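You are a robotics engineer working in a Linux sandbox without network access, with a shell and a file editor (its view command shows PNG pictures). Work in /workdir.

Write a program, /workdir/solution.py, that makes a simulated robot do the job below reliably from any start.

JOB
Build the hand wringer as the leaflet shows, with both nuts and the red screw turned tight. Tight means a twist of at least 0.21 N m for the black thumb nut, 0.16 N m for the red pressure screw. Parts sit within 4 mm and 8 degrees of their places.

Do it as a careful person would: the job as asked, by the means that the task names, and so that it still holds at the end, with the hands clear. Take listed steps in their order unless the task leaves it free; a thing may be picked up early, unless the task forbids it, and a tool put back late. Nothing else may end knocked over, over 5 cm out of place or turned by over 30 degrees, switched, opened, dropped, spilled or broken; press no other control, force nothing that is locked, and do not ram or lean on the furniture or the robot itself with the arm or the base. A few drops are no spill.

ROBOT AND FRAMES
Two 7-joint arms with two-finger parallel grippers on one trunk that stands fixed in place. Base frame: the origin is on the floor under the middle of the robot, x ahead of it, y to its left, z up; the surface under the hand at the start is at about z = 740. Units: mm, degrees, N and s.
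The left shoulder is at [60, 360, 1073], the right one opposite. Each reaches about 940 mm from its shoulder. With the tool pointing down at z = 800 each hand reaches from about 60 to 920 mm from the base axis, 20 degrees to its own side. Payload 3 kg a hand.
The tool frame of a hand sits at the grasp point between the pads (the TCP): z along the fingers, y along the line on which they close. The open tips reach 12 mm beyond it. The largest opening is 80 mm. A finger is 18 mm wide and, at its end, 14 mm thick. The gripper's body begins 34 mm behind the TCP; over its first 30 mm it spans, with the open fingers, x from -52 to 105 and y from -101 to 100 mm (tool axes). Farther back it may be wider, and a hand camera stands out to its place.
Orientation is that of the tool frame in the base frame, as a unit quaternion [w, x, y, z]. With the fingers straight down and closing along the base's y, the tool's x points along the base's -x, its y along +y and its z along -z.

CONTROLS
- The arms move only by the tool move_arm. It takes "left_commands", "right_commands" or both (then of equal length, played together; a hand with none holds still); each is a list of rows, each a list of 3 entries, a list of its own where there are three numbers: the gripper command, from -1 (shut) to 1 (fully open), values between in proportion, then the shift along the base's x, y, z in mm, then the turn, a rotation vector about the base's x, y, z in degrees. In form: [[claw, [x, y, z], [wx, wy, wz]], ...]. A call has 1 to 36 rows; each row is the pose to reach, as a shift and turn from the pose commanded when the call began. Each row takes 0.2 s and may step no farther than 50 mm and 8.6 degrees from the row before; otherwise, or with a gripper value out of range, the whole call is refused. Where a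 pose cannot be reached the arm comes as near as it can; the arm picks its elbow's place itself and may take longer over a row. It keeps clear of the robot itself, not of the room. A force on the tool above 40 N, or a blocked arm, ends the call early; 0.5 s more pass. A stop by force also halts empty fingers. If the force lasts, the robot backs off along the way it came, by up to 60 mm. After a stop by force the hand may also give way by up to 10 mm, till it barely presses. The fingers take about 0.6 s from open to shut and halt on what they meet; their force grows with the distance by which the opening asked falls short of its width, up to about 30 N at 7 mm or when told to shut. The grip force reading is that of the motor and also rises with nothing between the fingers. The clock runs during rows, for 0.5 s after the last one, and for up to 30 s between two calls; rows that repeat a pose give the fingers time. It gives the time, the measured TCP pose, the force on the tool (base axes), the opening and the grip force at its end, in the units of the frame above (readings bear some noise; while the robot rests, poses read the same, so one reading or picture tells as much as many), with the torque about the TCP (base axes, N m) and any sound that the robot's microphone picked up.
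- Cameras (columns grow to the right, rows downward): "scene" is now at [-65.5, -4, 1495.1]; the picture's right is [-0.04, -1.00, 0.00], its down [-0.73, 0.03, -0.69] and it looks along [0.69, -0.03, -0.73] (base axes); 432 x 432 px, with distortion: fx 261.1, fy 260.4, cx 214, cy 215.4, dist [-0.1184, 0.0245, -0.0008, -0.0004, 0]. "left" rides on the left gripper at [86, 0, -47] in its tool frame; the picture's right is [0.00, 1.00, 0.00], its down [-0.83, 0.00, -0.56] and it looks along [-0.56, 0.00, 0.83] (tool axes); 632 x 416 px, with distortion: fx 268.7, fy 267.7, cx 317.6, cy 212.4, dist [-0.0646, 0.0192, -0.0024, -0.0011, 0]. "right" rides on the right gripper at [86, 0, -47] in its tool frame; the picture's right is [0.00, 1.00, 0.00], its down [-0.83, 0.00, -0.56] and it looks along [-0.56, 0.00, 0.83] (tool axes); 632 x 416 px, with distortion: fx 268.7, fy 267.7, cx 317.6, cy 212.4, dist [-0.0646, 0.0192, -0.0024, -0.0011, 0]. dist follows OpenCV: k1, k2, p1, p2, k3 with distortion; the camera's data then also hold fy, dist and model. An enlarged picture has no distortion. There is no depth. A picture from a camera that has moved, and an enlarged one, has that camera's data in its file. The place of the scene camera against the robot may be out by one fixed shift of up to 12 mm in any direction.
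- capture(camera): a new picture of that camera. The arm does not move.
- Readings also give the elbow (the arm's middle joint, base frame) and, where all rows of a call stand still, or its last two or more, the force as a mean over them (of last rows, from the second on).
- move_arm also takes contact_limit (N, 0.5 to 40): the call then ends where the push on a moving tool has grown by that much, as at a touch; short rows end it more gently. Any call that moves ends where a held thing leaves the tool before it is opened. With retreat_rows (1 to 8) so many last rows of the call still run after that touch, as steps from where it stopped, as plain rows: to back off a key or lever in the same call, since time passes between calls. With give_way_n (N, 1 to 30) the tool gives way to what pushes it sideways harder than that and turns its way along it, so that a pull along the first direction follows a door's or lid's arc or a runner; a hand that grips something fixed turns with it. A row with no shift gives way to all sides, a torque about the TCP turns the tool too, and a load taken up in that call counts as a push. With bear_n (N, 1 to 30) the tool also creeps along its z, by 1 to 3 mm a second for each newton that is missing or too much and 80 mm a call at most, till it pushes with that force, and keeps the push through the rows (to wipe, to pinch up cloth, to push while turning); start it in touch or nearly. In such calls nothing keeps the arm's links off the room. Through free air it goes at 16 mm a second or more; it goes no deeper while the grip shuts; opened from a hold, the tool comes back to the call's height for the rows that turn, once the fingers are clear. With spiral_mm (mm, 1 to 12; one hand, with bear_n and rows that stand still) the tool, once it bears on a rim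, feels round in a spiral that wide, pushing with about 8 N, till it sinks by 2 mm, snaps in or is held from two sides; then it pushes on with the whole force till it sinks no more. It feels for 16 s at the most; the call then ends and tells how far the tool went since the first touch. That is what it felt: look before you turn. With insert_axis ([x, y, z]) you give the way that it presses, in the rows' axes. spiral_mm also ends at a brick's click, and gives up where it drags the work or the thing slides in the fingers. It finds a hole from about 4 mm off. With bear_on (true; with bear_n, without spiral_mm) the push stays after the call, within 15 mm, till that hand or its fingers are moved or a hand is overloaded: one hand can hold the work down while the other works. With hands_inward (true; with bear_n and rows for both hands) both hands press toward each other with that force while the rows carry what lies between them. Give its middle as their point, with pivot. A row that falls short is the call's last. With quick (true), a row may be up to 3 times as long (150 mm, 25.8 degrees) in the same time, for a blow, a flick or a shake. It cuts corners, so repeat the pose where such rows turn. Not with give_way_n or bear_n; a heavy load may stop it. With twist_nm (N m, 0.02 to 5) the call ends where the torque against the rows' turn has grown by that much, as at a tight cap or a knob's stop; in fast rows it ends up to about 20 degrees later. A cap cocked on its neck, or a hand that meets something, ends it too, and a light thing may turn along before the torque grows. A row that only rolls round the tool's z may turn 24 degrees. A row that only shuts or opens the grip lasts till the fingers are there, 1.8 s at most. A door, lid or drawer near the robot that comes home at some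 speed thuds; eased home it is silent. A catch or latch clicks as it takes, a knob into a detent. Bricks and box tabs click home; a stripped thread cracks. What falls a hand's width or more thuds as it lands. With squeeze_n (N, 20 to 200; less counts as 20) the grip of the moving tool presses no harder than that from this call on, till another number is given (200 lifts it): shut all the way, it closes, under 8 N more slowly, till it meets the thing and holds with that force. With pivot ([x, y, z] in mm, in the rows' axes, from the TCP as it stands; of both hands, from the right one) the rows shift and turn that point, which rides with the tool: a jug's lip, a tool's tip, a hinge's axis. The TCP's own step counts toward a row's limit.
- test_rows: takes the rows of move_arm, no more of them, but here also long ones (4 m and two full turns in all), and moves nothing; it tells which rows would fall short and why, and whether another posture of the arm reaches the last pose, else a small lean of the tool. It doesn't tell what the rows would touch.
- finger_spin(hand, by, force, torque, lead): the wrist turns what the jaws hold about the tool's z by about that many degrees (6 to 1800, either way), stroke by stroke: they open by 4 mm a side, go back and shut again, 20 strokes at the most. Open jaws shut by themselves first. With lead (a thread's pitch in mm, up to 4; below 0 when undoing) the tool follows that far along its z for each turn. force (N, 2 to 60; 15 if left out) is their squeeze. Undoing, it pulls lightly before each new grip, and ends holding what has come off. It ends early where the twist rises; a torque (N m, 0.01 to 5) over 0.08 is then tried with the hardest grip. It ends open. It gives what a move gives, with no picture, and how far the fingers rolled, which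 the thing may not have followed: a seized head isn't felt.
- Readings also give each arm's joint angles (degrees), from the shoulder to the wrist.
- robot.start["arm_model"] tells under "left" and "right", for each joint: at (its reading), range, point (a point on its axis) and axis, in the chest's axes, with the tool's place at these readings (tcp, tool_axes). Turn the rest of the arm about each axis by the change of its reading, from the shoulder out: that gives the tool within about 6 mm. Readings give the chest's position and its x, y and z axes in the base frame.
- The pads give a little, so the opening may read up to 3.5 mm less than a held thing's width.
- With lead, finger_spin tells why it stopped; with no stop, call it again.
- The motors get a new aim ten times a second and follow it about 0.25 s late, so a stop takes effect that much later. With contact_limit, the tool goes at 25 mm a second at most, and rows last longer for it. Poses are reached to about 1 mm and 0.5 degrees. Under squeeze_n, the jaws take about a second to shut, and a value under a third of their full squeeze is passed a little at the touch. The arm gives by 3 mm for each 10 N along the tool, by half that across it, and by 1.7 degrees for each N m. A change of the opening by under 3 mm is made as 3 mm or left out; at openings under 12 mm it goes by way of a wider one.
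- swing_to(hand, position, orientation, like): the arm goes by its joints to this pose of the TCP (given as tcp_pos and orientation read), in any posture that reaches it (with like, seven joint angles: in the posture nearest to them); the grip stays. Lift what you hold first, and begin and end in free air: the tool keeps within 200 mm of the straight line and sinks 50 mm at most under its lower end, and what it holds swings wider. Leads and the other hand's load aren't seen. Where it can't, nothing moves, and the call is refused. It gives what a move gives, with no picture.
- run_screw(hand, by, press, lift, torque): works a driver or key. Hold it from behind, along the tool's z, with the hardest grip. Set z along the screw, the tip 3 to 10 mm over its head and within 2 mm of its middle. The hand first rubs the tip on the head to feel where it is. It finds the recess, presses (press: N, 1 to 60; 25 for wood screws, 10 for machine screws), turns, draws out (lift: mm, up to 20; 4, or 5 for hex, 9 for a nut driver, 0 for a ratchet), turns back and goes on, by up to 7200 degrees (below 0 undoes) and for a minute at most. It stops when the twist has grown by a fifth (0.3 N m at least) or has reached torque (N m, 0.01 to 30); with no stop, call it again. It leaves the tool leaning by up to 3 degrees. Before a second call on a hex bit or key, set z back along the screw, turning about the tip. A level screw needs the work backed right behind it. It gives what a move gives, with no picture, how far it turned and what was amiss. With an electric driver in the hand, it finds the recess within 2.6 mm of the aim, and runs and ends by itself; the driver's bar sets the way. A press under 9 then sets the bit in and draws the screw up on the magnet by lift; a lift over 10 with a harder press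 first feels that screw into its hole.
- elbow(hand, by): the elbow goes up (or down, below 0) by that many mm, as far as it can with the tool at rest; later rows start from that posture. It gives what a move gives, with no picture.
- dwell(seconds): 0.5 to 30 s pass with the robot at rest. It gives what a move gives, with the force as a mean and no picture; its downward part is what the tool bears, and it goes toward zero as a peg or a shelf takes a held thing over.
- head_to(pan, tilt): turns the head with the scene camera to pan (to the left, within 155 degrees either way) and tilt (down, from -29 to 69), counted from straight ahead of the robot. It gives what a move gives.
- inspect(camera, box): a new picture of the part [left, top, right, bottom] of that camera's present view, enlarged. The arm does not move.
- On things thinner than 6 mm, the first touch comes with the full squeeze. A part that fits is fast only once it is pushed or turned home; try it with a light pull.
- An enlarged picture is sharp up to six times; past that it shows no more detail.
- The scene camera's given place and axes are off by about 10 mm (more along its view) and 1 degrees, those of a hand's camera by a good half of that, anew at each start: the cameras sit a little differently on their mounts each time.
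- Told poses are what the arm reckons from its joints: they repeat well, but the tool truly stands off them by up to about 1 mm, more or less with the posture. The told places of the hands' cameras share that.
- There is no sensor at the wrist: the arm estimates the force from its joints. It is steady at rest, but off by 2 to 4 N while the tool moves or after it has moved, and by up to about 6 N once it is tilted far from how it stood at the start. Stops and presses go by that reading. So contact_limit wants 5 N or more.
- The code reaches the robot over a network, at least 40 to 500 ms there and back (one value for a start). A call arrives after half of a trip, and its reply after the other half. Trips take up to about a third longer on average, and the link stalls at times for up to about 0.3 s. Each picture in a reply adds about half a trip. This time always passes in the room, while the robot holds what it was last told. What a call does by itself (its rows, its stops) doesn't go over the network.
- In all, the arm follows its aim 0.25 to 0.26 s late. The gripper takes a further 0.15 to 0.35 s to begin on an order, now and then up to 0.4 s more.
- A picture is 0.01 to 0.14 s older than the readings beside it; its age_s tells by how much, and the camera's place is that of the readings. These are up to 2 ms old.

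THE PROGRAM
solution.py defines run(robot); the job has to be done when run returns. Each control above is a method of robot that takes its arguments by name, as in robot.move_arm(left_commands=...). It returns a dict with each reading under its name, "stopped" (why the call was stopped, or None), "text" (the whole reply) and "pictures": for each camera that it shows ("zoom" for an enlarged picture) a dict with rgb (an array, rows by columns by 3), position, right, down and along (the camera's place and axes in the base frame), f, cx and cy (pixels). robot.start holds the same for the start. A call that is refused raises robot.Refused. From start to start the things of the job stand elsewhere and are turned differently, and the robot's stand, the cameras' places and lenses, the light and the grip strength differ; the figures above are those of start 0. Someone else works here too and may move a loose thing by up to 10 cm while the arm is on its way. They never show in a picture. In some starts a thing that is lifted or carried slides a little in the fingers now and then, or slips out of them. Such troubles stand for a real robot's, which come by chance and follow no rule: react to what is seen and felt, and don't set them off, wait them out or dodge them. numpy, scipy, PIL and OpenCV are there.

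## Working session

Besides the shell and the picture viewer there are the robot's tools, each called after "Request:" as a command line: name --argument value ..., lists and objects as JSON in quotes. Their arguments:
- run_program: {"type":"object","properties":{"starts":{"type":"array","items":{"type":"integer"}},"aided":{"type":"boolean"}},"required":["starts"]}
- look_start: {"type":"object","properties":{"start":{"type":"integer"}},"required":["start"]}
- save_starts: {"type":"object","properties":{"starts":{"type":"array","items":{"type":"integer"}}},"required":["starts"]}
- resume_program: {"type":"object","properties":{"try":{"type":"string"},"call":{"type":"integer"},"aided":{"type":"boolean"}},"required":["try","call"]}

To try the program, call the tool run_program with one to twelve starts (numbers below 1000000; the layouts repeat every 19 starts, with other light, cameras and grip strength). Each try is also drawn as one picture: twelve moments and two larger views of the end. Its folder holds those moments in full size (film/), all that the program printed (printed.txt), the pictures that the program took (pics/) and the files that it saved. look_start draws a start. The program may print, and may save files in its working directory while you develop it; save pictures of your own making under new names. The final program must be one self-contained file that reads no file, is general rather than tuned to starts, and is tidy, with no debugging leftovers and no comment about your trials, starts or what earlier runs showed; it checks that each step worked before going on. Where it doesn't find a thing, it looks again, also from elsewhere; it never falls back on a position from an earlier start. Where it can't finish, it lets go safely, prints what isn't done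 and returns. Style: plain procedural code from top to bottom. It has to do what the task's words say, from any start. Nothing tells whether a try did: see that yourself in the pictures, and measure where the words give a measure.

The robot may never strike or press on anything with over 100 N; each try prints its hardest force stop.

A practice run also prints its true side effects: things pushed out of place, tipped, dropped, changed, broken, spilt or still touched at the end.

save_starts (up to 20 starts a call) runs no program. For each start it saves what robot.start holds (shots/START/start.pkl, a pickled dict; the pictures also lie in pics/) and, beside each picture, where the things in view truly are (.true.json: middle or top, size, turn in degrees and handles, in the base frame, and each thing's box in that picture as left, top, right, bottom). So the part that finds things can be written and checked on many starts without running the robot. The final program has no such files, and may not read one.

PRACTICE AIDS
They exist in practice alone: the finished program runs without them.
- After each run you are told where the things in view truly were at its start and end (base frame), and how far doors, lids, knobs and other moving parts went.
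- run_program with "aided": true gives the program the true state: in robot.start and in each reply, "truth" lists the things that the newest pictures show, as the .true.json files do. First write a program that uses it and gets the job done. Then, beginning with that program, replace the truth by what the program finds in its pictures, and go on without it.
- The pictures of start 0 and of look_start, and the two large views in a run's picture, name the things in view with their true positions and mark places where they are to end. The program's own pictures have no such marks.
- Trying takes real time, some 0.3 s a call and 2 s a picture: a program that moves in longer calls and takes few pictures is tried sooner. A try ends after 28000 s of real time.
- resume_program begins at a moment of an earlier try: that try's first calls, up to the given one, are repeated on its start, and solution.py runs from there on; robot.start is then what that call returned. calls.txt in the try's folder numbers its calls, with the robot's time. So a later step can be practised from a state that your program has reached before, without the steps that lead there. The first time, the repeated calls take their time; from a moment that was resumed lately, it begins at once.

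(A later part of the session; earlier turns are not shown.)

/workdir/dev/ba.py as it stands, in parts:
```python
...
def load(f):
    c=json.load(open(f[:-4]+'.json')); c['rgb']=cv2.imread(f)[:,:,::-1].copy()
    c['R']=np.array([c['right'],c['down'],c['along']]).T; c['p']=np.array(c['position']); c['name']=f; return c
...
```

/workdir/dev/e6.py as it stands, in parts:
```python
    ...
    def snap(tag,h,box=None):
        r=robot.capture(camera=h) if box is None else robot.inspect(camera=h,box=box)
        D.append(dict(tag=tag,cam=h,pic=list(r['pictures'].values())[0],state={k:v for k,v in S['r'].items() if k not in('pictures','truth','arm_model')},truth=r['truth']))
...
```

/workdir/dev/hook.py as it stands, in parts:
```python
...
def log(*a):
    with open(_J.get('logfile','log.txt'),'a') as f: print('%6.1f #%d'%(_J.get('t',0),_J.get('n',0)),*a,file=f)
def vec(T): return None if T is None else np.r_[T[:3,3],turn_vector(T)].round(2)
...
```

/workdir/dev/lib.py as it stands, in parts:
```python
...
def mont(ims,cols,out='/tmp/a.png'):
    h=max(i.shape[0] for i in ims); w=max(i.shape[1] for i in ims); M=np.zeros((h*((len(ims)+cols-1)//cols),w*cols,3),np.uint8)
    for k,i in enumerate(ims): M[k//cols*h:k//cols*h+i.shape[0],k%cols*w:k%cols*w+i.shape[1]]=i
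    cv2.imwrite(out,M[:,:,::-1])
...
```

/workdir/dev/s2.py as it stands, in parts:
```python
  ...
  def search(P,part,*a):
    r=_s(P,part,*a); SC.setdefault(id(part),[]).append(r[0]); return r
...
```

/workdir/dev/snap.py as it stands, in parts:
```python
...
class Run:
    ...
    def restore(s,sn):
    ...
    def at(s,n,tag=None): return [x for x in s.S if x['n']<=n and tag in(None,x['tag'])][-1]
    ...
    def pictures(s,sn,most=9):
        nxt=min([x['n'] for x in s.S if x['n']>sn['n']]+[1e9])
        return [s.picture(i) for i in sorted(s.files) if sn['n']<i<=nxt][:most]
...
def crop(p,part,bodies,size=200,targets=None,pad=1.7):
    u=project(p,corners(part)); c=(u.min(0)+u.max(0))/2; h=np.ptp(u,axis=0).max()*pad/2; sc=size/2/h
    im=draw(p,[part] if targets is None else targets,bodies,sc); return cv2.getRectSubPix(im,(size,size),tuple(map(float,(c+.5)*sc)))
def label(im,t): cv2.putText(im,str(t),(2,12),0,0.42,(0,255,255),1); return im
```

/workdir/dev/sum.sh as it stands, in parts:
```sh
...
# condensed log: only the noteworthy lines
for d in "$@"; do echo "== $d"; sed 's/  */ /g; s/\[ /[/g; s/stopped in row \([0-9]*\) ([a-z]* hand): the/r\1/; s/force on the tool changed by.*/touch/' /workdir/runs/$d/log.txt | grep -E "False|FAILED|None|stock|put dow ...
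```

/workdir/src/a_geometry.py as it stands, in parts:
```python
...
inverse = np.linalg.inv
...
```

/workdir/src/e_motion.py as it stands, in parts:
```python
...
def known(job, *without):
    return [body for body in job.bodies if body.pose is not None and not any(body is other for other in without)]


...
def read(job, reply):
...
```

View /tmp/a.png

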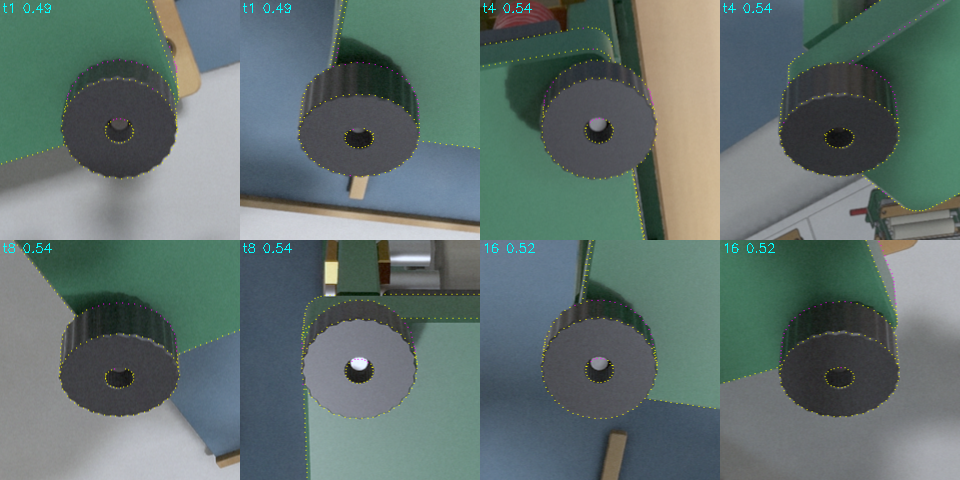

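```bash
cd /workdir; export OMP_NUM_THREADS=1; cat > dev/n2.py <<'EOF'
import re,glob,sys,pickle,numpy as np,collections
D=collections.defaultdict(list); Fz=[]
for d in sorted(glob.glob('/workdir/runs/%s_start*/'%sys.argv[1])):
    last=None
    S=pickle.load(open(d+'snaps.pkl','rb')); 
    Fz.append([round(float(p[2,3]),1) for p in S[0]['poses'][:1]])
    for l in open(d+'log.txt'):
        m=re.search(r'look (.*) True \[(.*)\] ([\d.]+)',l)
        if m: last=(m.group(1),np.array(m.group(2).split(),float),float(m.group(3)))
        if 'DONE' in l:
            k=last[0]+('' if abs(last[1][1])<50 else '+y' if last[1][1]>0 else '-y')+('' if abs(last[1][0])<50 else '+x' if last[1][0]>0 else '-x')
            v=last[1].copy()
            if 'spring' in k and v[2]>160: v[2]-=24
            D[k].append(np.r_[v[:3],last[2]])
print(Fz)
np.set_printoptions(precision=2,suppress=True)
for k,v in D.items(): v=np.array(v); print('%-18s'%k,len(v),v.mean(0),v.std(0),v[:,3].min())
EOF
python3 dev/n2.py 020; cat src/g_survey.py
```

```text
[[747.5], [748.2], [748.4], [747.8], [747.8], [748.2], [747.3], [748.6], [748.3], [747.9], [747.5], [747.8]]
drip gutter        12 [-0.16  0.73 10.91  0.79] [0.6  0.53 0.6  0.06] 0.66
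crank roller       12 [-0.66  0.17 77.63  0.62] [0.73 0.45 0.56 0.12] 0.44
apron board+x      12 [61.89 -0.38 85.12  0.86] [0.56 0.63 0.38 0.04] 0.79
apron board-x      12 [-61.97  -0.02  84.71   0.89] [0.41 0.63 0.36 0.03] 0.8
plain roller       12 [  1.05   0.86 119.75   0.76] [0.33 0.6  0.45 0.03] 0.69
bearing block-y    12 [   0.05 -127.22  126.41    0.57] [0.41 0.3  0.38 0.04] 0.51
bearing block+y    12 [  0.47 127.48 125.59   0.66] [0.48 0.34 0.36 0.06] 0.52
red spring-y       12 [  -1.08 -127.27  145.91    0.9 ] [1.1  0.35 0.43 0.04] 0.84
red spring+y       12 [  0.13 127.58 145.47   0.86] [1.16 0.51 0.43 0.05] 0.78
pressure beam      12 [  0.73  -0.64 167.99   0.64] [0.44 0.45 0.67 0.09] 0.42
top bar            12 [ -0.07  -0.08 195.     0.75] [0.64 0.47 0.3  0.07] 0.64
thumb nut+y        3 [ 22.8  127.77 210.87   0.75] [0.24 0.05 0.21 0.01] 0.74
thumb nut-y        1 [ -22.6  -127.4   210.4     0.68] [0. 0. 0. 0.] 0.68
# ---------------------------------------------------------------- getting to know the table

SURE = 0.45
NEAR = (6, 4, 2.5, 1.5, 1)


def set_up(robot):
    job = Record(robot=robot, kit=kit(), done=[])
    job.arms = [Record(name=name, side=side, shoulder=np.array([60, 360 * side, 1073]), opening=80, held=None,
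                       usual_joints=list(robot.start[name + '_joint angles']), balked=[],
                       park=shift(400, 480 * side, 1100) @ turn(-60 * side * Z) @ DOWN) for name, side in (('left', 1), ('right', -1))]
    read(job, robot.start)
    pictures = robot.start['pictures']
    job.scene = Record(name='scene', arm=None, lens=pictures['scene'], place=None, mount=np.eye(4), gain=(0.98, 1, 1.1))
    for arm in job.arms:
        arm.camera = Record(name=arm.name, arm=arm, lens=pictures[arm.name], mount=np.eye(4), gain=job.scene.gain,
                            place=inverse(arm.tool) @ camera_pose(pictures[arm.name]))
    job.frame, job.board = Record(shape=frame_shape(), pose=None), Record(shape=board_shape(), pose=None)
    job.leaflet = Record(shape=leaflet_shape(800), pose=None)
    holder = kind('screw holder', holder_shape(), [None], [], [], spread=(6, 6, 3, 2, 2, 12))
    job.parts = [Record(**vars(sort), pose=None, seat=None) for sort in job.kit + [holder] for _ in sort.seats]
    job.bodies = [job.frame, job.board, job.leaflet] + job.parts
    return job


def turn_head(job, pan, tilt):
    order(job, 'head_to', pan=float(pan), tilt=float(tilt))
    job.scene.place = camera_pose(order(job, 'capture', camera='scene')['pictures']['scene'])


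def find_frame(job):
    """Finds the frame roughly with the scene camera and turns the head to it."""
    frame, floor = job.frame, 740 + BOARD_HEIGHT
    for pan in (0, 30, -30):
        turn_head(job, pan, 47)
        centre = apply(turn(pan * Z), (590, 0, floor))
        picture = photograph(job, job.scene, centre[None], 420)
        best = 0.4, None
        for _, pose in guesses([picture], shape(frame.shape.solids[:2]), UPRIGHT, centre, 300, floor + 4, 3):
            frame.pose = pose
            fit([picture], [frame], [], [freedom([frame], (15, 15, 10, 1, 1, 3))], (14, 9, 5, 3))
            score = support([picture], frame, [])
            if score > best[0]:
                best = score, frame.pose
        frame.pose = best[1]
        if frame.pose is not None:
            balance_white(job, job.scene, [picture])
            label = frame.shape.solids[1].corners * (1, 0.8, 1) * 0.5 + frame.shape.solids[1].corners.mean(0) * 0.5
            frame.pose = max((frame.pose, frame.pose @ HALF_TURN),
                             key=lambda pose: sample(picture.rgb, project(picture, apply(pose, label))[None])[..., 0].sum())
            frame.pose = job.board.pose = shift(*frame.pose[:2, 3], floor) @ turn(turn_vector(frame.pose)[2] * Z)
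            job.leaflet.pose = frame.pose @ shift(120, 0, -BOARD_HEIGHT)
            return
    raise Unfinished('the frame was not found')


def survey(job, arm, target, radius, views):
    target, pictures = apply(job.frame.pose, target), []
    for distance, heading, slant in views:
        if travel(job, arm, viewpoint(arm, target, distance, heading * arm.side, slant)):
            pictures.append(photograph(job, arm.camera, target[None], radius))
    if len(pictures) < 2:
        raise Unfinished('the table could not be looked over')
    return pictures


def survey_board(job, arm):
    return survey(job, arm, job.board.shape.middle + 340 * arm.side * Y, 260, [(400, 0, 28), (400, -90, 15), (380, -170, 20)])


def survey_frame(job, arm):
    return survey(job, arm, (-40, 0, 90), 170, [(380, -150, 35), (360, -70, 45), (380, 15, 30)])


def calibrate(job, views):
    """Finds the frame exactly, and how each camera truly sits on its mount."""
    frame, board = job.frame, job.board
    for arm, pictures in zip(job.arms, views):
        balance_white(job, arm.camera, pictures)
        fit(pictures, [frame], [frame, board], [freedom([frame, board], (15, 15, 1, 0.05, 0.05, 2)), freedom(pictures, (8, 0.7))],
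            (30, 18, 10, 6, 3))
    everything = sum(views, [])
    fit(everything, [frame, board], [frame, board], [freedom([frame, board], (5, 5, 1, 0.05, 0.05, 1))]
        + [freedom(pictures, (4, 0.4)) for pictures in views] + [freedom([p], (0.4, 0.06)) for p in everything], (3, 2, 1.5))
    for arm, pictures in zip(job.arms, views):
        errors = np.array([inverse(picture.told) @ picture.pose for picture in pictures])
        arm.camera.mount = twist(np.r_[errors[:, :3, 3].mean(0), turn_vector(errors).mean(0)])


def calibrate_scene(job):
    pictures = [photograph(job, job.scene, corners(body), 40) for body in (job.frame, job.board)]
    fit(pictures, [job.frame], known(job), [freedom(pictures, (10, 1))], (40, 25, 14, 8))
    fit(pictures, [job.frame, job.board], known(job), [freedom(pictures, (10, 1))], (8, 5, 3, 2))
    job.scene.mount = inverse(pictures[0].told) @ pictures[0].pose


def find_leaflet(job, arm):
    """Looks behind the arm's half of the board for the leaning plane on which two pictures show the same print.
    Until it is found, the whole back of the board counts as blocked."""
    pictures = []
    for y in (220, 400):
        target = apply(job.frame.pose, (230, y * arm.side, 120))
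        if not travel(job, arm, viewpoint(arm, target, 400, 0, 55)):
            return False
        pictures.append(photograph(job, arm.camera, target[None], 400))
    sideways, up = np.meshgrid(np.arange(-450, 451, 5), np.arange(10, 270, 5))
    grid = np.dstack([up * 0.5, sideways, up * 0.866])
    greys = [np.log(picture.levels[1][..., 0] + 20) for picture in pictures]
    best = 0.5, None
    for x, yaw in product(range(110, 300, 5), range(-20, 21, 2)):
        pose = job.frame.pose @ shift(x, 310 * arm.side, -BOARD_HEIGHT) @ turn(yaw * Z)
        pixels = [project(picture, apply(pose, grid)) for picture in pictures]
        a, b = (image - cv2.blur(image, (7, 7)) for image in map(sample, greys, np.divide(pixels, 2)))
        agreement = 2 * a * b / (cv2.blur(a * a + b * b, (7, 7)) + 0.005) * np.all(list(map(in_picture, pictures, pixels)), 0)
        agreement = ndimage.uniform_filter1d(agreement.mean(0), 84, mode='constant')
        if agreement.max() > best[0]:
            best = agreement.max(), pose @ shift(y=sideways[0, agreement.argmax()])
    if best[1] is not None:
        job.leaflet.shape, job.leaflet.pose = leaflet_shape(235), best[1]
    return best[1] is not None


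def take_stock(job, pictures):
    """Searches both halves of the board for the parts whose places are not known, the big ones first."""
    centres = [apply(job.frame.pose, job.board.shape.middle + 270 * side * Y) for side in (1, -1)]
    for part in 2 * sorted(job.parts, key=lambda part: -np.prod((part.shape.high - part.shape.low)[:2])):
        if part.pose is None:
            score, pose = best_of(search(pictures, part, known(job), centre, 330, job.frame.pose[2, 3]) for centre in centres)
            part.pose = pose if score > SURE + 0.05 else None


def get_to_know(job):
    for arm in job.arms:
        slide(job, arm, arm.park, 45)
    find_frame(job)
    views = [(survey_board(job, arm), survey_frame(job, arm)) for arm in job.arms]
    calibrate(job, [board + frame for board, frame in views])
    if not find_leaflet(job, job.arms[1]):
        find_leaflet(job, job.arms[0])
    take_stock(job, views[0][0] + views[1][0])
    for arm in job.arms:
        travel(job, arm, arm.park)
    calibrate_scene(job)
```

```bash
cd /workdir; for s in 1 3 4 5 6 7 8 9 14 15 16 18; do echo -n "$s: "; sed 's/  */ /g; s/\[ /[/g' runs/020_start$s/log.txt | awk '/ crank [-0-9]/{printf "%s ", $4} /plan crank roller None/{printf "N "} /grasp True 17/{printf "g "} /grasp False/{printf "GF "} /insert False/{printf "IF "} /DONE/{printf "| %s ", substr($5,1,4)} /measure False/{printf "MF "} /look.*False/{printf "LF "} /put down/{printf "PD "} /tighten/{exit} END{print ""}'; done
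```

```text
1: | gutt | roll N 0.0 IF | boar N N 29.4 | boar N N 30.1 | roll N N 30.7 | bloc N N 30.7 | bloc N N 30.5 | spri N N 30.5 IF PD | spri N N 30.4 | beam g g -0.0 | bar -1.1 
3: | gutt | roll N N 30.2 | boar N N 27.6 | boar N N 12.0 | roll N N 10.8 IF | bloc N N 12.4 | bloc N N 12.4 IF PD | spri N N 12.0 LF | spri N N 12.1 | beam g -1.0 | bar -1.2 PD IF PD 
4: | gutt MF IF PD | roll N N -11.1 | boar N N -11.4 | boar N N -11.3 | roll N N -9.9 | bloc N N -10.0 | bloc N N -9.9 IF PD | spri -0.1 IF PD IF PD | spri -0.2 | beam -0.1 | bar -0.1 
5: | gutt | roll N 0.0 | boar N N 29.4 | boar N N 29.3 IF | roll N N 30.4 | bloc N N 30.8 | bloc N N 30.5 IF PD | spri N N 30.4 LF | spri N N 30.4 | beam N N 30.6 | bar g g 0.2 
6: | gutt | roll -0.0 | boar N N 25.7 | boar N N 32.5 | roll N N 33.5 | bloc N N 33.3 | bloc N N 33.6 | spri N N 33.2 LF IF PD | spri N N 33.5 | beam N N 33.6 | bar g 0.3 
7: | gutt | roll 0.8 | boar N N -11.3 | boar N N -11.3 | roll N N -11.2 | bloc N N -11.3 | bloc N N -11.3 | spri N N -11.2 LF IF PD | spri -0.9 | beam -0.8 | bar -0.9 
8: | gutt | roll N N 30.0 | boar N N 29.6 | boar N N 11.2 | roll N N 12.2 | bloc N N 12.1 | bloc N N 11.8 IF PD | spri N N 11.4 LF | spri N N 9.9 | beam g 2.4 | bar 0.2 
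9: | gutt | roll 0.0 | boar N N 32.0 | boar N N 30.4 | roll N N 32.3 | bloc N N 32.3 | bloc N N 32.5 IF PD | spri N N 32.8 IF PD IF PD IF PD | spri N N 33.2 | beam N N 33.1 | bar N N 33.2 
14: | gutt | roll -0.0 IF | boar N N 32.6 | boar N N 29.9 | roll N N 29.9 | bloc N N 28.8 | bloc N N 30.5 | spri N N 30.6 IF PD | spri N N 31.1 | beam g g 0.0 GF | bar g g -0.4 
15: | gutt | roll N 0.0 | boar N N 30.3 | boar N N 26.6 | roll N N 29.9 | bloc N N 29.8 | bloc N N 30.0 | spri N N 30.0 LF IF IF PD IF PD IF IF PD IF PD IF PD PD | spri N N 31.5 | beam g -1.2 | bar -1.5 
16: | gutt | roll N -0.0 | boar N N 28.8 | boar N N 27.2 | roll N N 29.1 GF LF | bloc N N 30.9 | bloc N N 30.7 | spri N N 31.2 LF IF PD | spri N N 31.2 | beam g -0.6 | bar -0.7 
18: | gutt | roll -0.0 | boar N N 26.5 | boar g -0.6 | roll 1.0 | bloc 0.4 | bloc 0.9 | spri 0.9 IF PD | spri 0.3 | beam 0.4 | bar 0.4 
```

```bash
cd /workdir; cat dev/hook2.py; cat dev/mk.py
```

```text
_wrap('support',lambda r,*a:_J.update(sup=round(float(r),2)))
_wrap('find_leaflet',lambda r,job,arm:log('leaflet',r,rel(job.leaflet.pose)))
_wrap('take_stock',lambda r,job,p:log('stock',_J['dt'],[(p.name[:9],None if p.pose is None else rel(p.pose)[:3].round().tolist()) for p in job.parts if p.seat is None]))
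_wrap('look_closely',lambda r,job,part:log('look',part.name,r,rel(part.pose),_J['sup'],_J['dt']))
_wrap('plan',lambda r,job,part,*a:log('plan',part.name,*((None,) if r is None else (r.arm.name,round(r.cost,1),'w',r.grip.width,r.grip.opening,'pick',rel(part.pose@r.same@r.grip.pose@DOWN),'put',rel(r.goal@r.grip.pose@DOWN))),_J['dt']))
_wrap('grasp',lambda r,job,part,m:log('grasp',r,m.arm.gap,rel(part.pose),_J['sup']))
_wrap('measure',lambda r,job,arm,h:log('  measure',r,rel(arm.held.pose),'tool in part',vec(inverse(arm.hold)@DOWN).round(1),_J['sup'],_J['dt']))
_wrap('insert',lambda r,job,arm,*a:log('insert',r,arm.gap))
_wrap('put_down',lambda r,*a:log('put down'))
_wrap('tighten',lambda r,*a:log('tighten',r))
_wrap('install',lambda r,job,part,seat:log('DONE',part.name,np.round(misfit(part,job.frame.pose@seat),1)))
_wrap('survey_frame',lambda r,*a:log('survey frame'))
_wrap('hang_crank',lambda r,job:job.parts[1].seat is not None and log('  crank',rel(job.parts[1].pose)[4],'frame',vec(job.frame.pose)[[0,1,5]]))
def _snap(tag,part=None,arm=None):
    job=_J['job']
    _J.setdefault('snaps',[]).append(dict(tag=tag,n=_J.get('n',0),part=next((k for k,b in enumerate(job.bodies) if b is part),None),arm=arm and arm.name,poses=[b.pose for b in job.bodies],seats=[p.seat for p in job.parts],leaf=job.leaflet.shape.high[1],
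        arms=[{k:v for k,v in vars(a).items() if k not in('camera','held','balked')}|dict(held=next((k for k,b in enumerate(job.bodies) if b is a.held),None),balked=list(a.balked)) for a in job.arms],
        cams=[(c.mount,c.gain,c.place) for c in (job.scene,job.arms[0].camera,job.arms[1].camera)]))
def _before(name,fn):
    if name not in globals(): return
    g=globals()[name]
    def f(*a,**k): fn(*a,**k); return g(*a,**k)
    globals()[name]=f
_before('measure',lambda job,arm,*a:_snap('measure',arm.held,arm))
_before('look_closely',lambda job,part,*a:_snap('look',part))
_before('grasp',lambda job,part,m:_snap('grasp',part,m.arm))
_before('plan_seating',lambda job,part,*a:_snap('plan',part))
_before('look_everywhere',lambda job,part,*a:_snap('everywhere',part))
def _save():
    with open(_J.get('dir','.')+'/snaps.pkl','wb') as f: _pk.dump(_J.get('snaps',[]),f)
import glob,sys,os
s=''.join(open(f).read() for f in sorted(glob.glob('/workdir/src/*.py')))
for f in sys.argv[1:]:
    if f!='clean': s+=open(f).read()
if 'clean' not in sys.argv:
    s+=open('/workdir/dev/hook.py').read().replace('#MORE',open('/workdir/dev/hook2.py').read() if os.path.exists('/workdir/dev/hook2.py') else '')
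open('/workdir/solution.py','w').write(s.rstrip()+'\n'); compile(s,'s','exec'); print(len(s.split('\n')),'lines')
```

```bash
cd /workdir; for s in 1 3 4 5 6 7 8 9 14 15 16 18; do sed 's/  */ /g; s/\[ /[/g; s/ \]/]/g' runs/020_start$s/log.txt | awk -v s=$s '/plan red spring [lr]/{if(!p) p=$6" "$7" "$19" "$20" "$21" "$22" "$23" "$24; n=0; z=""} /look red spring/{p=""} /DONE red/{p=""} p&&/move_arm/{n++; z=z" "$7} p&&/measure/{m=$14" "$15" "$16" "$18} p&&/insert/{print s, p, "in",m, $4, z}' | cut -c1-150; done
```

```text
1 left 2.6 [1.1 -127. 174.4 0. 8. -0.] in [1.6 -0.5 25.3 13.8 True 
1 left 4.1 [-1.7 128. 174.3 -18.3 4.9 149.] in [2.4 -1.2 24.1 17.1 False  946.1] 951.7] 953.0] 951.7] 951.8] 952.1] 952.2]
1 left 2.6 [-1.1 126.7 174.4 11.5 1.5 -164.6] in [0.7 -1.3 25.6 7.8 True 
3 left 6.9 [0.6 -124.6 168.8 -19.6 25.6 73.2] in [0.8 -0.4 19.9 31.5 False  981.9] 981.6] 981.7] 981.8] 981.7] 980.4] 980.7] 980.7] 980.6] 980.5] 979.
3 left 3.5 [1.1 -126.7 174.4 -1. 8. 15.] in [0.7 -2. 24.6 10.9 True 
3 right 3.1 [-1.1 127.3 174.4 -11.5 1.5 164.6] in [0.9 -0.4 26.4 11.8 True 
4 left 4.3 [1.7 -126. 174.3 -3.7 13.7 29.8] in [0.6 -1. 25.6 17.7 False  946.2] 946.6] 946.7] 946.7] 946.7] 946.6] 951.4]
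4 left 3.0 [1.1 -127. 174.4 -0. 8. -0.] in [0.7 -1.4 24.7 12.4 True 
4 left 2.6 [-1.1 126.7 174.4 11.5 1.5 -164.6] in [-0.3 -0.6 25.9 4.7 False 
4 left 2.6 [-1.1 126.7 174.4 11.5 1.5 -164.6] in [0.2 -0.6 24.8 5.1 False 
4 left 2.6 [-1.1 126.7 174.4 11.5 1.5 -164.6] in [1.2 -0. 24.4 5.5 True 
5 left 5.0 [1.7 -128. 174.3 3.7 13.7 -29.8] in [3.8 -1.3 23. 17.5 False  949.4] 949.4] 947.2] 945.5] 947.5] 950.4] 948.4]
5 left 2.6 [1.1 -127. 174.4 -0. 8. 0.] in [1. -1.3 24.7 12.6 True 
5 left 2.6 [-1.1 127. 174.4 -12.6 0. 179.6] in [-1.3 -0.7 25.8 9. True 
6 left 3.8 [1.1 -126.7 174.4 -1. 8. 15.] in [2.5 -1. 23.2 11.9 True 
6 left 6.0 [-0.6 124.6 168.8 27.4 21. -102.3] in [2.2 0.1 15.4 34.5 False  981.5] 981.4] 981.0] 981.2] 981.1] 977.7] 978.0] 978.2] 978.2] 978.0] 968.5
6 left 2.7 [-1.1 127.3 174.4 -11.5 1.5 164.6] in [1.5 -1.2 24.3 11. True 
7 left 3.2 [1.1 -127. 174.4 0. 8. -0.] in [1.7 -1.3 24.9 11.9 True 
7 left 5.9 [-0.6 124.6 168.8 27.4 21. -102.3] in [2.6 -0.1 17.2 34.8 False  981.9] 980.8] 980.8] 980.6] 980.9] 978.0] 978.0] 978.2] 978.3] 978.1] 976.
7 left 2.6 [-1.1 127.3 174.4 -11.5 1.5 164.6] in [-0.1 -1.2 25.2 8.7 True 
8 left 6.6 [0.6 -129.4 168.8 19.6 25.6 -73.2] in [2. -1.9 18.7 32.5 False  982.5] 982.6] 982.4] 982.6] 982.0] 979.8] 980.1] 979.9] 980.0] 980.1] 978.1
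8 right 2.5 [1.1 -127. 174.4 -0. 8. -0.] in [-0.4 -0.3 24. 11.1 True 
8 left 3.2 [-1.9 127.5 174.3 -20.1 2.6 163.9] in [1.1 -1.1 26. 16.7 True 
9 left 6.2 [0.6 -124.6 168.8 -19.6 25.6 73.2] in [1.1 -0.4 19.3 32. False  982.4] 982.4] 983.0] 982.8] 982.9] 982.7] 982.8] 983.1] 983.0] 982.9] 982.7
9 right 2.6 [1.1 -127. 174.4 0. 8. 0.] in [2.5 -0.8 23.6 13.1 True 
9 left 8.5 [1.9 134. 167.9 -58.7 -45.1 -92.2] in [-7.1 0.2 18.6 -64.6 False  757.4] 982.9] 983.2] 983.2] 983.1] 983.4] 982.7] 983.2] 983.4] 983.5] 983
9 left 8.0 [1.9 134. 167.9 -58.7 -45.1 -92.2] in [-8.8 0.6 18.2 -67. False  983.2] 983.2] 983.2] 983.4] 983.3] 982.6] 983.0] 983.3] 983.5] 983.6] 982.
9 left 8.2 [1.9 134. 167.9 -58.7 -45.1 -92.2] in [-6.6 0.8 19.2 -58.4 False  983.2] 983.2] 983.3] 983.3] 983.5] 982.8] 982.9] 983.2] 983.4] 983.4] 982
9 left 2.6 [-1.1 127.3 174.4 -11.5 1.5 164.6] in [1. -1. 24.6 9.7 True 
14 left 3.1 [1.1 -127. 174.4 -0. 8. -0.] in [2.2 -1. 24.6 11.8 True 
14 left 6.0 [-0.6 124.6 168.8 27.4 21. -102.3] in [3.2 -0.2 16.9 34.4 False  981.4] 981.0] 981.2] 981.0] 980.9] 980.7] 980.1] 980.2] 980.5] 980.4] 979
14 left 2.6 [-1.1 126.7 174.4 11.5 1.5 -164.6] in [2. -0.8 23.8 11.5 True 
15 left 3.4 [1.1 -127.3 174.4 1. 8. -15.] in [1.4 -1.1 23.8 11.7 True 
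15 left 5.9 [-0.6 124.6 168.8 27.4 21. -102.3] in stopped in row (left False  1025.0]
15 left 8.9 [3.6 133.3 167.9 -66.8 -38.6 -104.8] in [-7.8 -0. 17.9 -62.1 False  980.5] 980.6] 980.7] 980.6] 980.8] 980.4] 980.9] 981.1] 981.3] 981.4] 
15 left 8.6 [3.6 133.3 167.9 -66.8 -38.6 -104.8] in [-8.1 0.2 17.7 -60.5 False  980.7] 980.7] 980.8] 980.8] 980.8] 980.5] 980.7] 981.0] 981.1] 981.1] 
15 left 8.6 [3.6 133.3 167.9 -66.8 -38.6 -104.8] in stopped in row (left False  1024.0]
15 left 10.8 [3.6 133.3 167.9 -66.8 -38.6 -104.8] in [-8.2 0.6 18.3 -68.1 False  981.2] 981.1] 980.7] 980.8] 980.8] 980.4] 980.9] 981.0] 981.1] 981.3]
15 left 7.5 [2.3 130.9 166.6 -66.8 -38.6 -104.8] in [-5. 0.5 16.6 -61.1 False  978.7] 978.8] 979.0] 979.2] 979.2] 978.8] 978.9] 979.1] 979.3] 979.3] 9
15 left 8.5 [3.6 133.3 167.9 -66.8 -38.6 -104.8] in [-8.2 1.1 17.5 -62.5 False  980.9] 980.9] 981.0] 981.1] 981.1] 980.6] 981.0] 981.0] 981.4] 981.3] 
15 left 2.6 [-1.1 127.3 174.4 -11.5 1.5 164.6] in [-1.5 -0.6 23.9 8.6 True 
16 left 3.0 [1.1 -127.3 174.4 1. 8. -15.] in [0. -0.7 24.7 11.3 True 
16 left 4.1 [-1.7 128. 174.3 -18.3 4.9 149.] in [2.8 -1.3 22.2 17.4 False  946.6] 946.2] 946.0] 945.8] 946.5] 946.3] 945.8]
16 left 2.6 [-1.1 127.3 174.4 -11.5 1.5 164.6] in [0.6 -1. 24.5 9.5 True 
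18 left 2.5 [1.1 -127.3 174.4 1. 8. -15.] in [2.6 -0.8 23.6 12.8 True 
18 left 5.8 [-0.6 124.6 168.8 27.4 21. -102.3] in [1.7 0.1 17.4 35. False  981.3] 981.2] 981.1] 981.4] 981.8] 978.3] 978.6] 978.2] 978.8] 978.5] 976.5
18 left 2.6 [-1.1 127. 174.4 -12.6 0. 179.6] in [0.4 -0.8 24.3 12.6 True 
```

```bash
cd /workdir; export OMP_NUM_THREADS=1; cat > dev/n3.py <<'EOF'
exec(open('/workdir/dev/snap.py').read())
for s in (1,3,4,5,6,7,8,9,14,15,16,18):
    S=pickle.load(open('/workdir/runs/020_start%d/snaps.pkl'%s,'rb')); P=S[0]['poses']
    print(s,[(vec(inverse(P[0])@P[k])[:3].round().astype(int).tolist(),round(P[k][2,2],1)) if P[k] is not None else None for k in (10,11)])
    os.system("sed 's/  */ /g; s/\\[ /[/g' /workdir/runs/020_start%d/log.txt | grep -E 'look red spring' | awk '$9<100' | head -n 3 | cut -d' ' -f2,6-13| tr '\\n' '|'; echo"%s)
EOF
python3 -u dev/n3.py | sed 's/np.float64//g'
```

```text
1 [([85, 279, 0], (1.0)), ([85, 224, 0], (1.0))]
981.7 spring True [85.1 280.5 1.1 0. 0. 5.3]|#597 True [85. 224.8 1.2 0. 0. 61.8] 0.79|#683 True [68.8 279.6 0.7 0. 0. 3.7] 0.81|
3 [([85, 224, 0], (1.0)), ([85, 279, 0], (1.0))]
882.0 spring True [85.3 224.2 0.2 -0.1 0. 1.7]|#579 True [84.8 278.5 1. -0.1 -0.1 -179.2] 0.68|#631 False [84.9 279.6 0.3 -0. -0.2 6.3] 0.07|
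4 [([84, 224, 0], (1.0)), ([84, 279, 0], (1.0))]
868.8 spring True [85.4 225.2 1.9 -0. -0. 129.|985.2 spring True [-109.3 298.5 1.2 0. -0. -29.1]|#619 True [85.4 279.9 1.6 0. -0. 1.2] 0.91|
5 [([85, 224, 0], (1.0)), ([85, 223, -1], (1.0))]
954.9 spring True [85.6 224.5 -0.6 0. 0.1 137.|#591 True [-110.1 299. 1.1 -0. 0. -5.5] 0.92|#651 False [83.6 225. 0.9 1.1 1.5 42.7] 0.04|
6 [([85, 278, 0], (1.0)), ([85, 279, 0], (1.0))]
811.1 spring True [85. 279.6 0.7 0. -0.1 -175.6]|913.5 spring False [84.9 278.7 0.5 0.4 1.2 178.1]|968.7 spring True [85.3 224.6 0.5 -0.1 -0. 3.|
7 [([85, 279, 0], (1.0)), ([85, 279, 1], (1.0))]
751.8 spring True [85.4 279.8 1.4 -0.1 0.1 179.|854.5 spring False [85. 277.9 0.4 -0.2 1.1 177.1]|908.9 spring True [85.8 224.7 1.2 -0.1 -0.1 9.|
8 [([85, 224, 0], (1.0)), ([84, 224, 0], (1.0))]
901.4 spring True [84.4 225.4 1.5 0.2 -0.1 134.8]|#568 True [-170. -141.1 0.7 -0. 0.2 -118. ]|#623 False [84.8 223.9 0.1 0.6 0.9 132.6] 0.02|
9 [([57, 472, 0], (0.1)), ([85, 224, 0], (1.0))]
880.7 spring True [85.4 224.6 1. 0. -0. 42.4]|999.4 spring True [-171.1 -101.3 0.5 0. 0. -121.2]|#648 True [57.5 474.6 1.9 -62.9 73.2 69.7] 0.82|
14 [([84, 224, 0], (1.0)), ([84, 224, 0], (1.0))]
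851.0 spring True [85.2 224.7 0.6 0. -0. 52.5]|928.3 spring True [75.2 418.9 1.2 0. 0. -140.|#520 True [85.1 224.8 0.8 0. -0. 53.3] 0.87|
15 [([85, 278, 0], (1.0)), ([84, 279, 0], (1.0))]
860.5 spring True [84.8 280. 0.4 0. 0.1 1.|991.1 spring False [84.6 278.3 0.5 -0.8 0.3 -3.7]|#506 True [84.8 224.9 1.3 0. 0.1 6.6] 0.79|
16 [([85, 279, 1], (1.0)), ([84, 278, 1], (1.0))]
904.7 spring True [85.4 279.8 0.8 -0. -0. -8.2]|#533 False [87. 279. -3.1 -3.8 -0.4 -4.4] 0.02|#559 True [85.5 226.2 -0.2 0. -0. -171. ]|
18 [([85, 224, 0], (1.0)), ([85, 278, 0], (1.0))]
729.2 spring True [85.5 279.8 0.3 0. 0. 86.2]|809.7 spring True [85.2 225. 1. 0. 0. 45.2]|930.8 spring True [73.5 280. 0.5 0. 0. 14.4]|
```

```bash
cd /workdir; f(){ sed 's/  */ /g; s/\[ /[/g; s/stopped in row \([0-9]*\) ([a-z]* hand): the/r\1/; s/force on the tool changed by.*/touch/; s/tool in part/in/' runs/020_start$1/log.txt | grep -v elbow; }; f 3 | awk '/DONE top bar/{f=1} f' | grep -v crank | cut -c1-150 | head -n 40; echo; f 8 | grep -B7 "tighten False" | cut -c1-200
```

```text
1473.4 #798 DONE top bar [1.6 0.1]
1490.2 #808 look thumb nut True [86.7 -205.8 0.4 -0.1 0. 0.5] 0.74 1.4
1490.2 #808 plan thumb nut right 11.2 w 27.5 59.5 pick [85.7 -209.6 19.8 27.2 21.1 -101.8] put [18.8 125. 237.2 39. 10.4 -145.6] 2.3
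1490.2 #808 plan thumb nut right 13.0 w 27.5 59.5 pick [85.7 -209.6 19.8 27.2 21.1 -101.8] put [-106. -300. 19.5 -0. 30. -0. ] 2.4
1512.3 #814 grasp True 27.0 [87. -205.7 0.4 -0.1 -0. -104.4] 0.64
1518.5 #816 move_arm right [646.7, -228.1, 916.6] F [-0.5, -0.6, 1.9] o 0.0 r10 held thing left the tool; the commanded pose is now the measured one
1518.5 #816 TRAVEL FAILED right [509.43 -299.24 812.31 -0. -150. -0. ] [646.7 -228.1 916.6 -103.47 -125.89 -23.25]
1521.8 #818 put down
1559.0 #836 stock 7.0 [('thumb nut', [54.0, -228.0, 14.0]), ('thumb nut', [84.0, -341.0, 19.0]), ('pressure ', [85.0, -434.0, 1.0]), ('screw hol', [80
1585.0 #845 look thumb nut True [54.9 -228.2 14.6 56.3 72.4 -59.4] 0.51 3.5
1585.0 #845 plan thumb nut right 10.3 w 27.5 59.5 pick [58.1 -240.3 19.3 24.2 30.6 -72.5] put [24.2 123.7 230.5 51.8 -29.9 111. ] 1.6
1603.3 #851 grasp True 26.5 [55. -228. 14.6 54.4 73.3 -57.4] 0.66
1617.0 #857 measure True [19.2 129.7 261.4 17.7 -10.2 118.9] in [-4.2 -1. 11.2 -0. -33. 0.1] 0.53 0.3
1620.2 #860 measure True [22.9 127.1 229.2 0.1 -0.2 120.2] in [-3.8 -0.9 11.5 -0.1 -33. -0. ] 0.52 0.2
1621.8 #863 measure True [22.8 127. 229.3 -0. -0.4 120.1] in [-3.8 -1.1 11.4 -0.1 -33. 0. ] 0.58 0.2
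1623.5 #864 move_arm right [640.4, 124.9, 989.1] F [-1.2, -0.5, 9.1] o 26.2 
1623.5 #866 measure True [22.7 127. 229.2 -0.4 -0.1 120.1] in [-3.8 -1. 11.6 -0.1 -33. 0. ] 0.53 0.3
1625.6 #867 move_arm right [640.6, 124.5, 989.0] F [-1.2, 0.1, 2.9] o 26.2 r3 touch
1626.5 #870 measure True [21.5 127.2 228.9 0.2 0.5 120.1] in [-4.2 -1.2 11.6 -0. -32.9 0. ] 0.48 0.2
1628.2 #873 measure True [22. 127.4 229. -0.2 0.1 120.2] in [-4. -1.1 11.5 0. -32.9 0. ] 0.47 0.2
1629.9 #874 move_arm right [640.7, 125.5, 988.8] F [-4.5, 1.2, 7.9] o 26.2 
1629.9 #876 measure True [22.3 127.7 229. 0.1 -0.3 120.3] in [-4.1 -1.5 11.5 -0. -33. 0.1] 0.54 0.2
1631.5 #877 move_arm right [640.7, 125.5, 988.8] F [-2.0, 3.7, 8.8] o 26.2 
1632.8 #878 move_arm right [640.6, 124.5, 988.9] F [-1.0, 1.3, 2.9] o 26.2 r3 touch
1633.7 #881 measure True [22.7 126. 229.3 -0.2 0.3 120.2] in [-3.9 -1.2 11.4 -0. -33. 0. ] 0.41 0.3
1635.4 #882 move_arm right [641.1, 124.1, 989.0] F [-5.2, -2.7, 7.3] o 26.2 
1635.4 #884 measure True [23.1 126.3 229.3 0.7 0.1 120.3] in [-3.8 -1.1 11.4 0. -33. 0.1] 0.52 0.2
1637.1 #885 move_arm right [641.0, 124.5, 989.0] F [-4.7, -2.1, 11.2] o 26.2 
1637.1 #887 measure True [23.2 126.6 229.2 -0.2 -0.2 120.3] in [-3.7 -1.1 11.5 0. -32.9 0.1] 0.56 0.3
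1638.8 #888 move_arm right [641.3, 124.8, 989.0] F [-4.4, -2.0, 12.4] o 26.2 
1640.1 #889 move_arm right [641.8, 125.4, 988.9] F [-0.8, -0.5, 1.6] o 26.2 r3 touch
1641.0 #892 measure True [22.9 128.5 228.8 -0.2 0.4 120.3] in [-3.8 -1.1 11.5 -0. -32.9 0.2] 0.53 0.2
1642.7 #895 measure True [21.6 127.7 228.8 0. -0.4 120.3] in [-4. -1.1 11.5 0.1 -33. 0.1] 0.6 0.3
1644.3 #896 move_arm right [639.1, 125.2, 988.5] F [-0.9, 4.9, 7.7] o 26.2 
1644.3 #898 measure True [21.4 127.5 228.8 0.1 -0.5 120.3] in [-3.8 -1. 11.4 -0. -32.9 0.1] 0.56 0.2
1646.0 #899 move_arm right [639.1, 125.2, 988.5] F [-3.4, 3.9, 9.7] o 26.2 
1647.4 #900 move_arm right [639.3, 125.0, 988.6] F [-2.7, 2.8, 3.0] o 26.2 r4 touch
1648.3 #903 measure True [21.4 127. 229. 0.1 0.1 120.2] in [-3.8 -1.1 11.3 -0.1 -33. 0.1] 0.59 0.3
1650.1 #904 move_arm right [639.5, 125.0, 988.7] F [-5.9, 0.3, 8.2] o 26.2 
1650.1 #906 measure True [21.6 127.2 228.9 0.2 0.3 120.2] in [-3.9 -1.1 11.5 -0. -33. -0. ] 0.52 0.3

1629.4 #829 finger_spin right [538.4, 227.5, 974.8] F [-0.6, -0.6, -1.0] o 41.9 720.0 
1682.4 #832 finger_spin right [538.0, 228.1, 976.2] F [-0.5, 1.2, -0.4] o 41.9 720.0 
1750.9 #835 finger_spin right [537.9, 228.2, 977.9] F [-0.5, 0.8, -0.5] o 42.0 720.0 
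1816.2 #836 finger_spin right [537.9, 228.0, 977.2] F [-0.8, -1.0, -0.5] o 41.5 711.0 
1876.0 #839 finger_spin right [538.7, 226.3, 978.2] F [-0.8, 0.1, 1.2] o 42.4 720.0 
1942.6 #840 finger_spin right [537.3, 228.3, 978.9] F [-1.5, 0.5, -0.2] o 42.8 681.0 
2001.5 #841 finger_spin right [537.5, 226.9, 979.6] F [-0.5, -0.9, -0.4] o 41.9 720.0 
2004.5 #843 tighten False
```

```bash
cd /workdir; export OMP_NUM_THREADS=1; f(){ sed 's/  */ /g; s/\[ /[/g; s/stopped in row \([0-9]*\) ([a-z]* hand): the/r\1/; s/force on the tool changed by.*/touch/; s/tool in part/in/' runs/020_start$1/log.txt; }; f 3 | awk '$1>1603' | grep -E "elbow|insert|put|look|plan" | cut -c1-140; cat > dev/n4.py <<'EOF'
exec(open('/workdir/dev/snap.py').read())
ims=[]
r=Run('020_start3')
sn=r.at(843,'look'); job,part,arm=r.restore(sn); P=[p for p in r.pictures(sn,4) if p.cam!='scene'][:3]
job,part,arm=r.restore(r.at(846,'grasp'))
for p in P: ims.append(label(crop(p,part,known(job),280,[part],2.0),p.n))
sn=r.at(865,'measure'); job,part,arm=r.restore(sn); P=r.pictures(sn,2)
for p in P: ims.append(label(crop(p,part,known(job),280,[part],2.5),p.n))
sn=r.at(9999,'look'); job,part,arm=r.restore(sn); P=[p for p in r.pictures(sn,4) if p.cam!='scene'][:3]
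job,part,arm=r.restore(r.S[-1])
for p in P: ims.append(label(crop(p,part,known(job),280,[part],2.5),p.n))
mont(ims,4)
EOF
python3 dev/n4.py
```

```text
1617.0 #855 elbow right [16.9, 43.7, 18.8, 71.8, 39.7, 70.4, -104.6] 
1670.4 #934 insert False 26.2
1678.9 #937 put down
1682.8 #940 elbow right [-6.5, -35.9, -11.4, 147.8, -7.1, 67.5, -73.1] 
1686.9 #942 elbow left [-14.8, -24.4, 19.4, 145.5, 8.9, 64.4, -1.8] 
1701.4 #949 elbow left [-28.5, -35.4, 8.1, 147.7, 4.9, 67.6, -83.8] 
1705.5 #951 elbow right [-10.3, -23.5, 9.8, 145.6, 4.2, 64.3, -3.8] 
1731.2 #960 look thumb nut True [-136.5 -303.7 15.6 7.5 -179.8 0.1] 0.64 2.3
1731.2 #960 plan thumb nut None 0.6
1731.2 #960 plan thumb nut None 0.6
1736.5 #962 elbow left [-28.5, -35.3, 8.0, 147.6, 4.8, 67.5, -83.9] 
1740.2 #964 elbow right [-13.4, -34.9, -5.5, 147.5, -3.2, 67.6, -76.6] 
```

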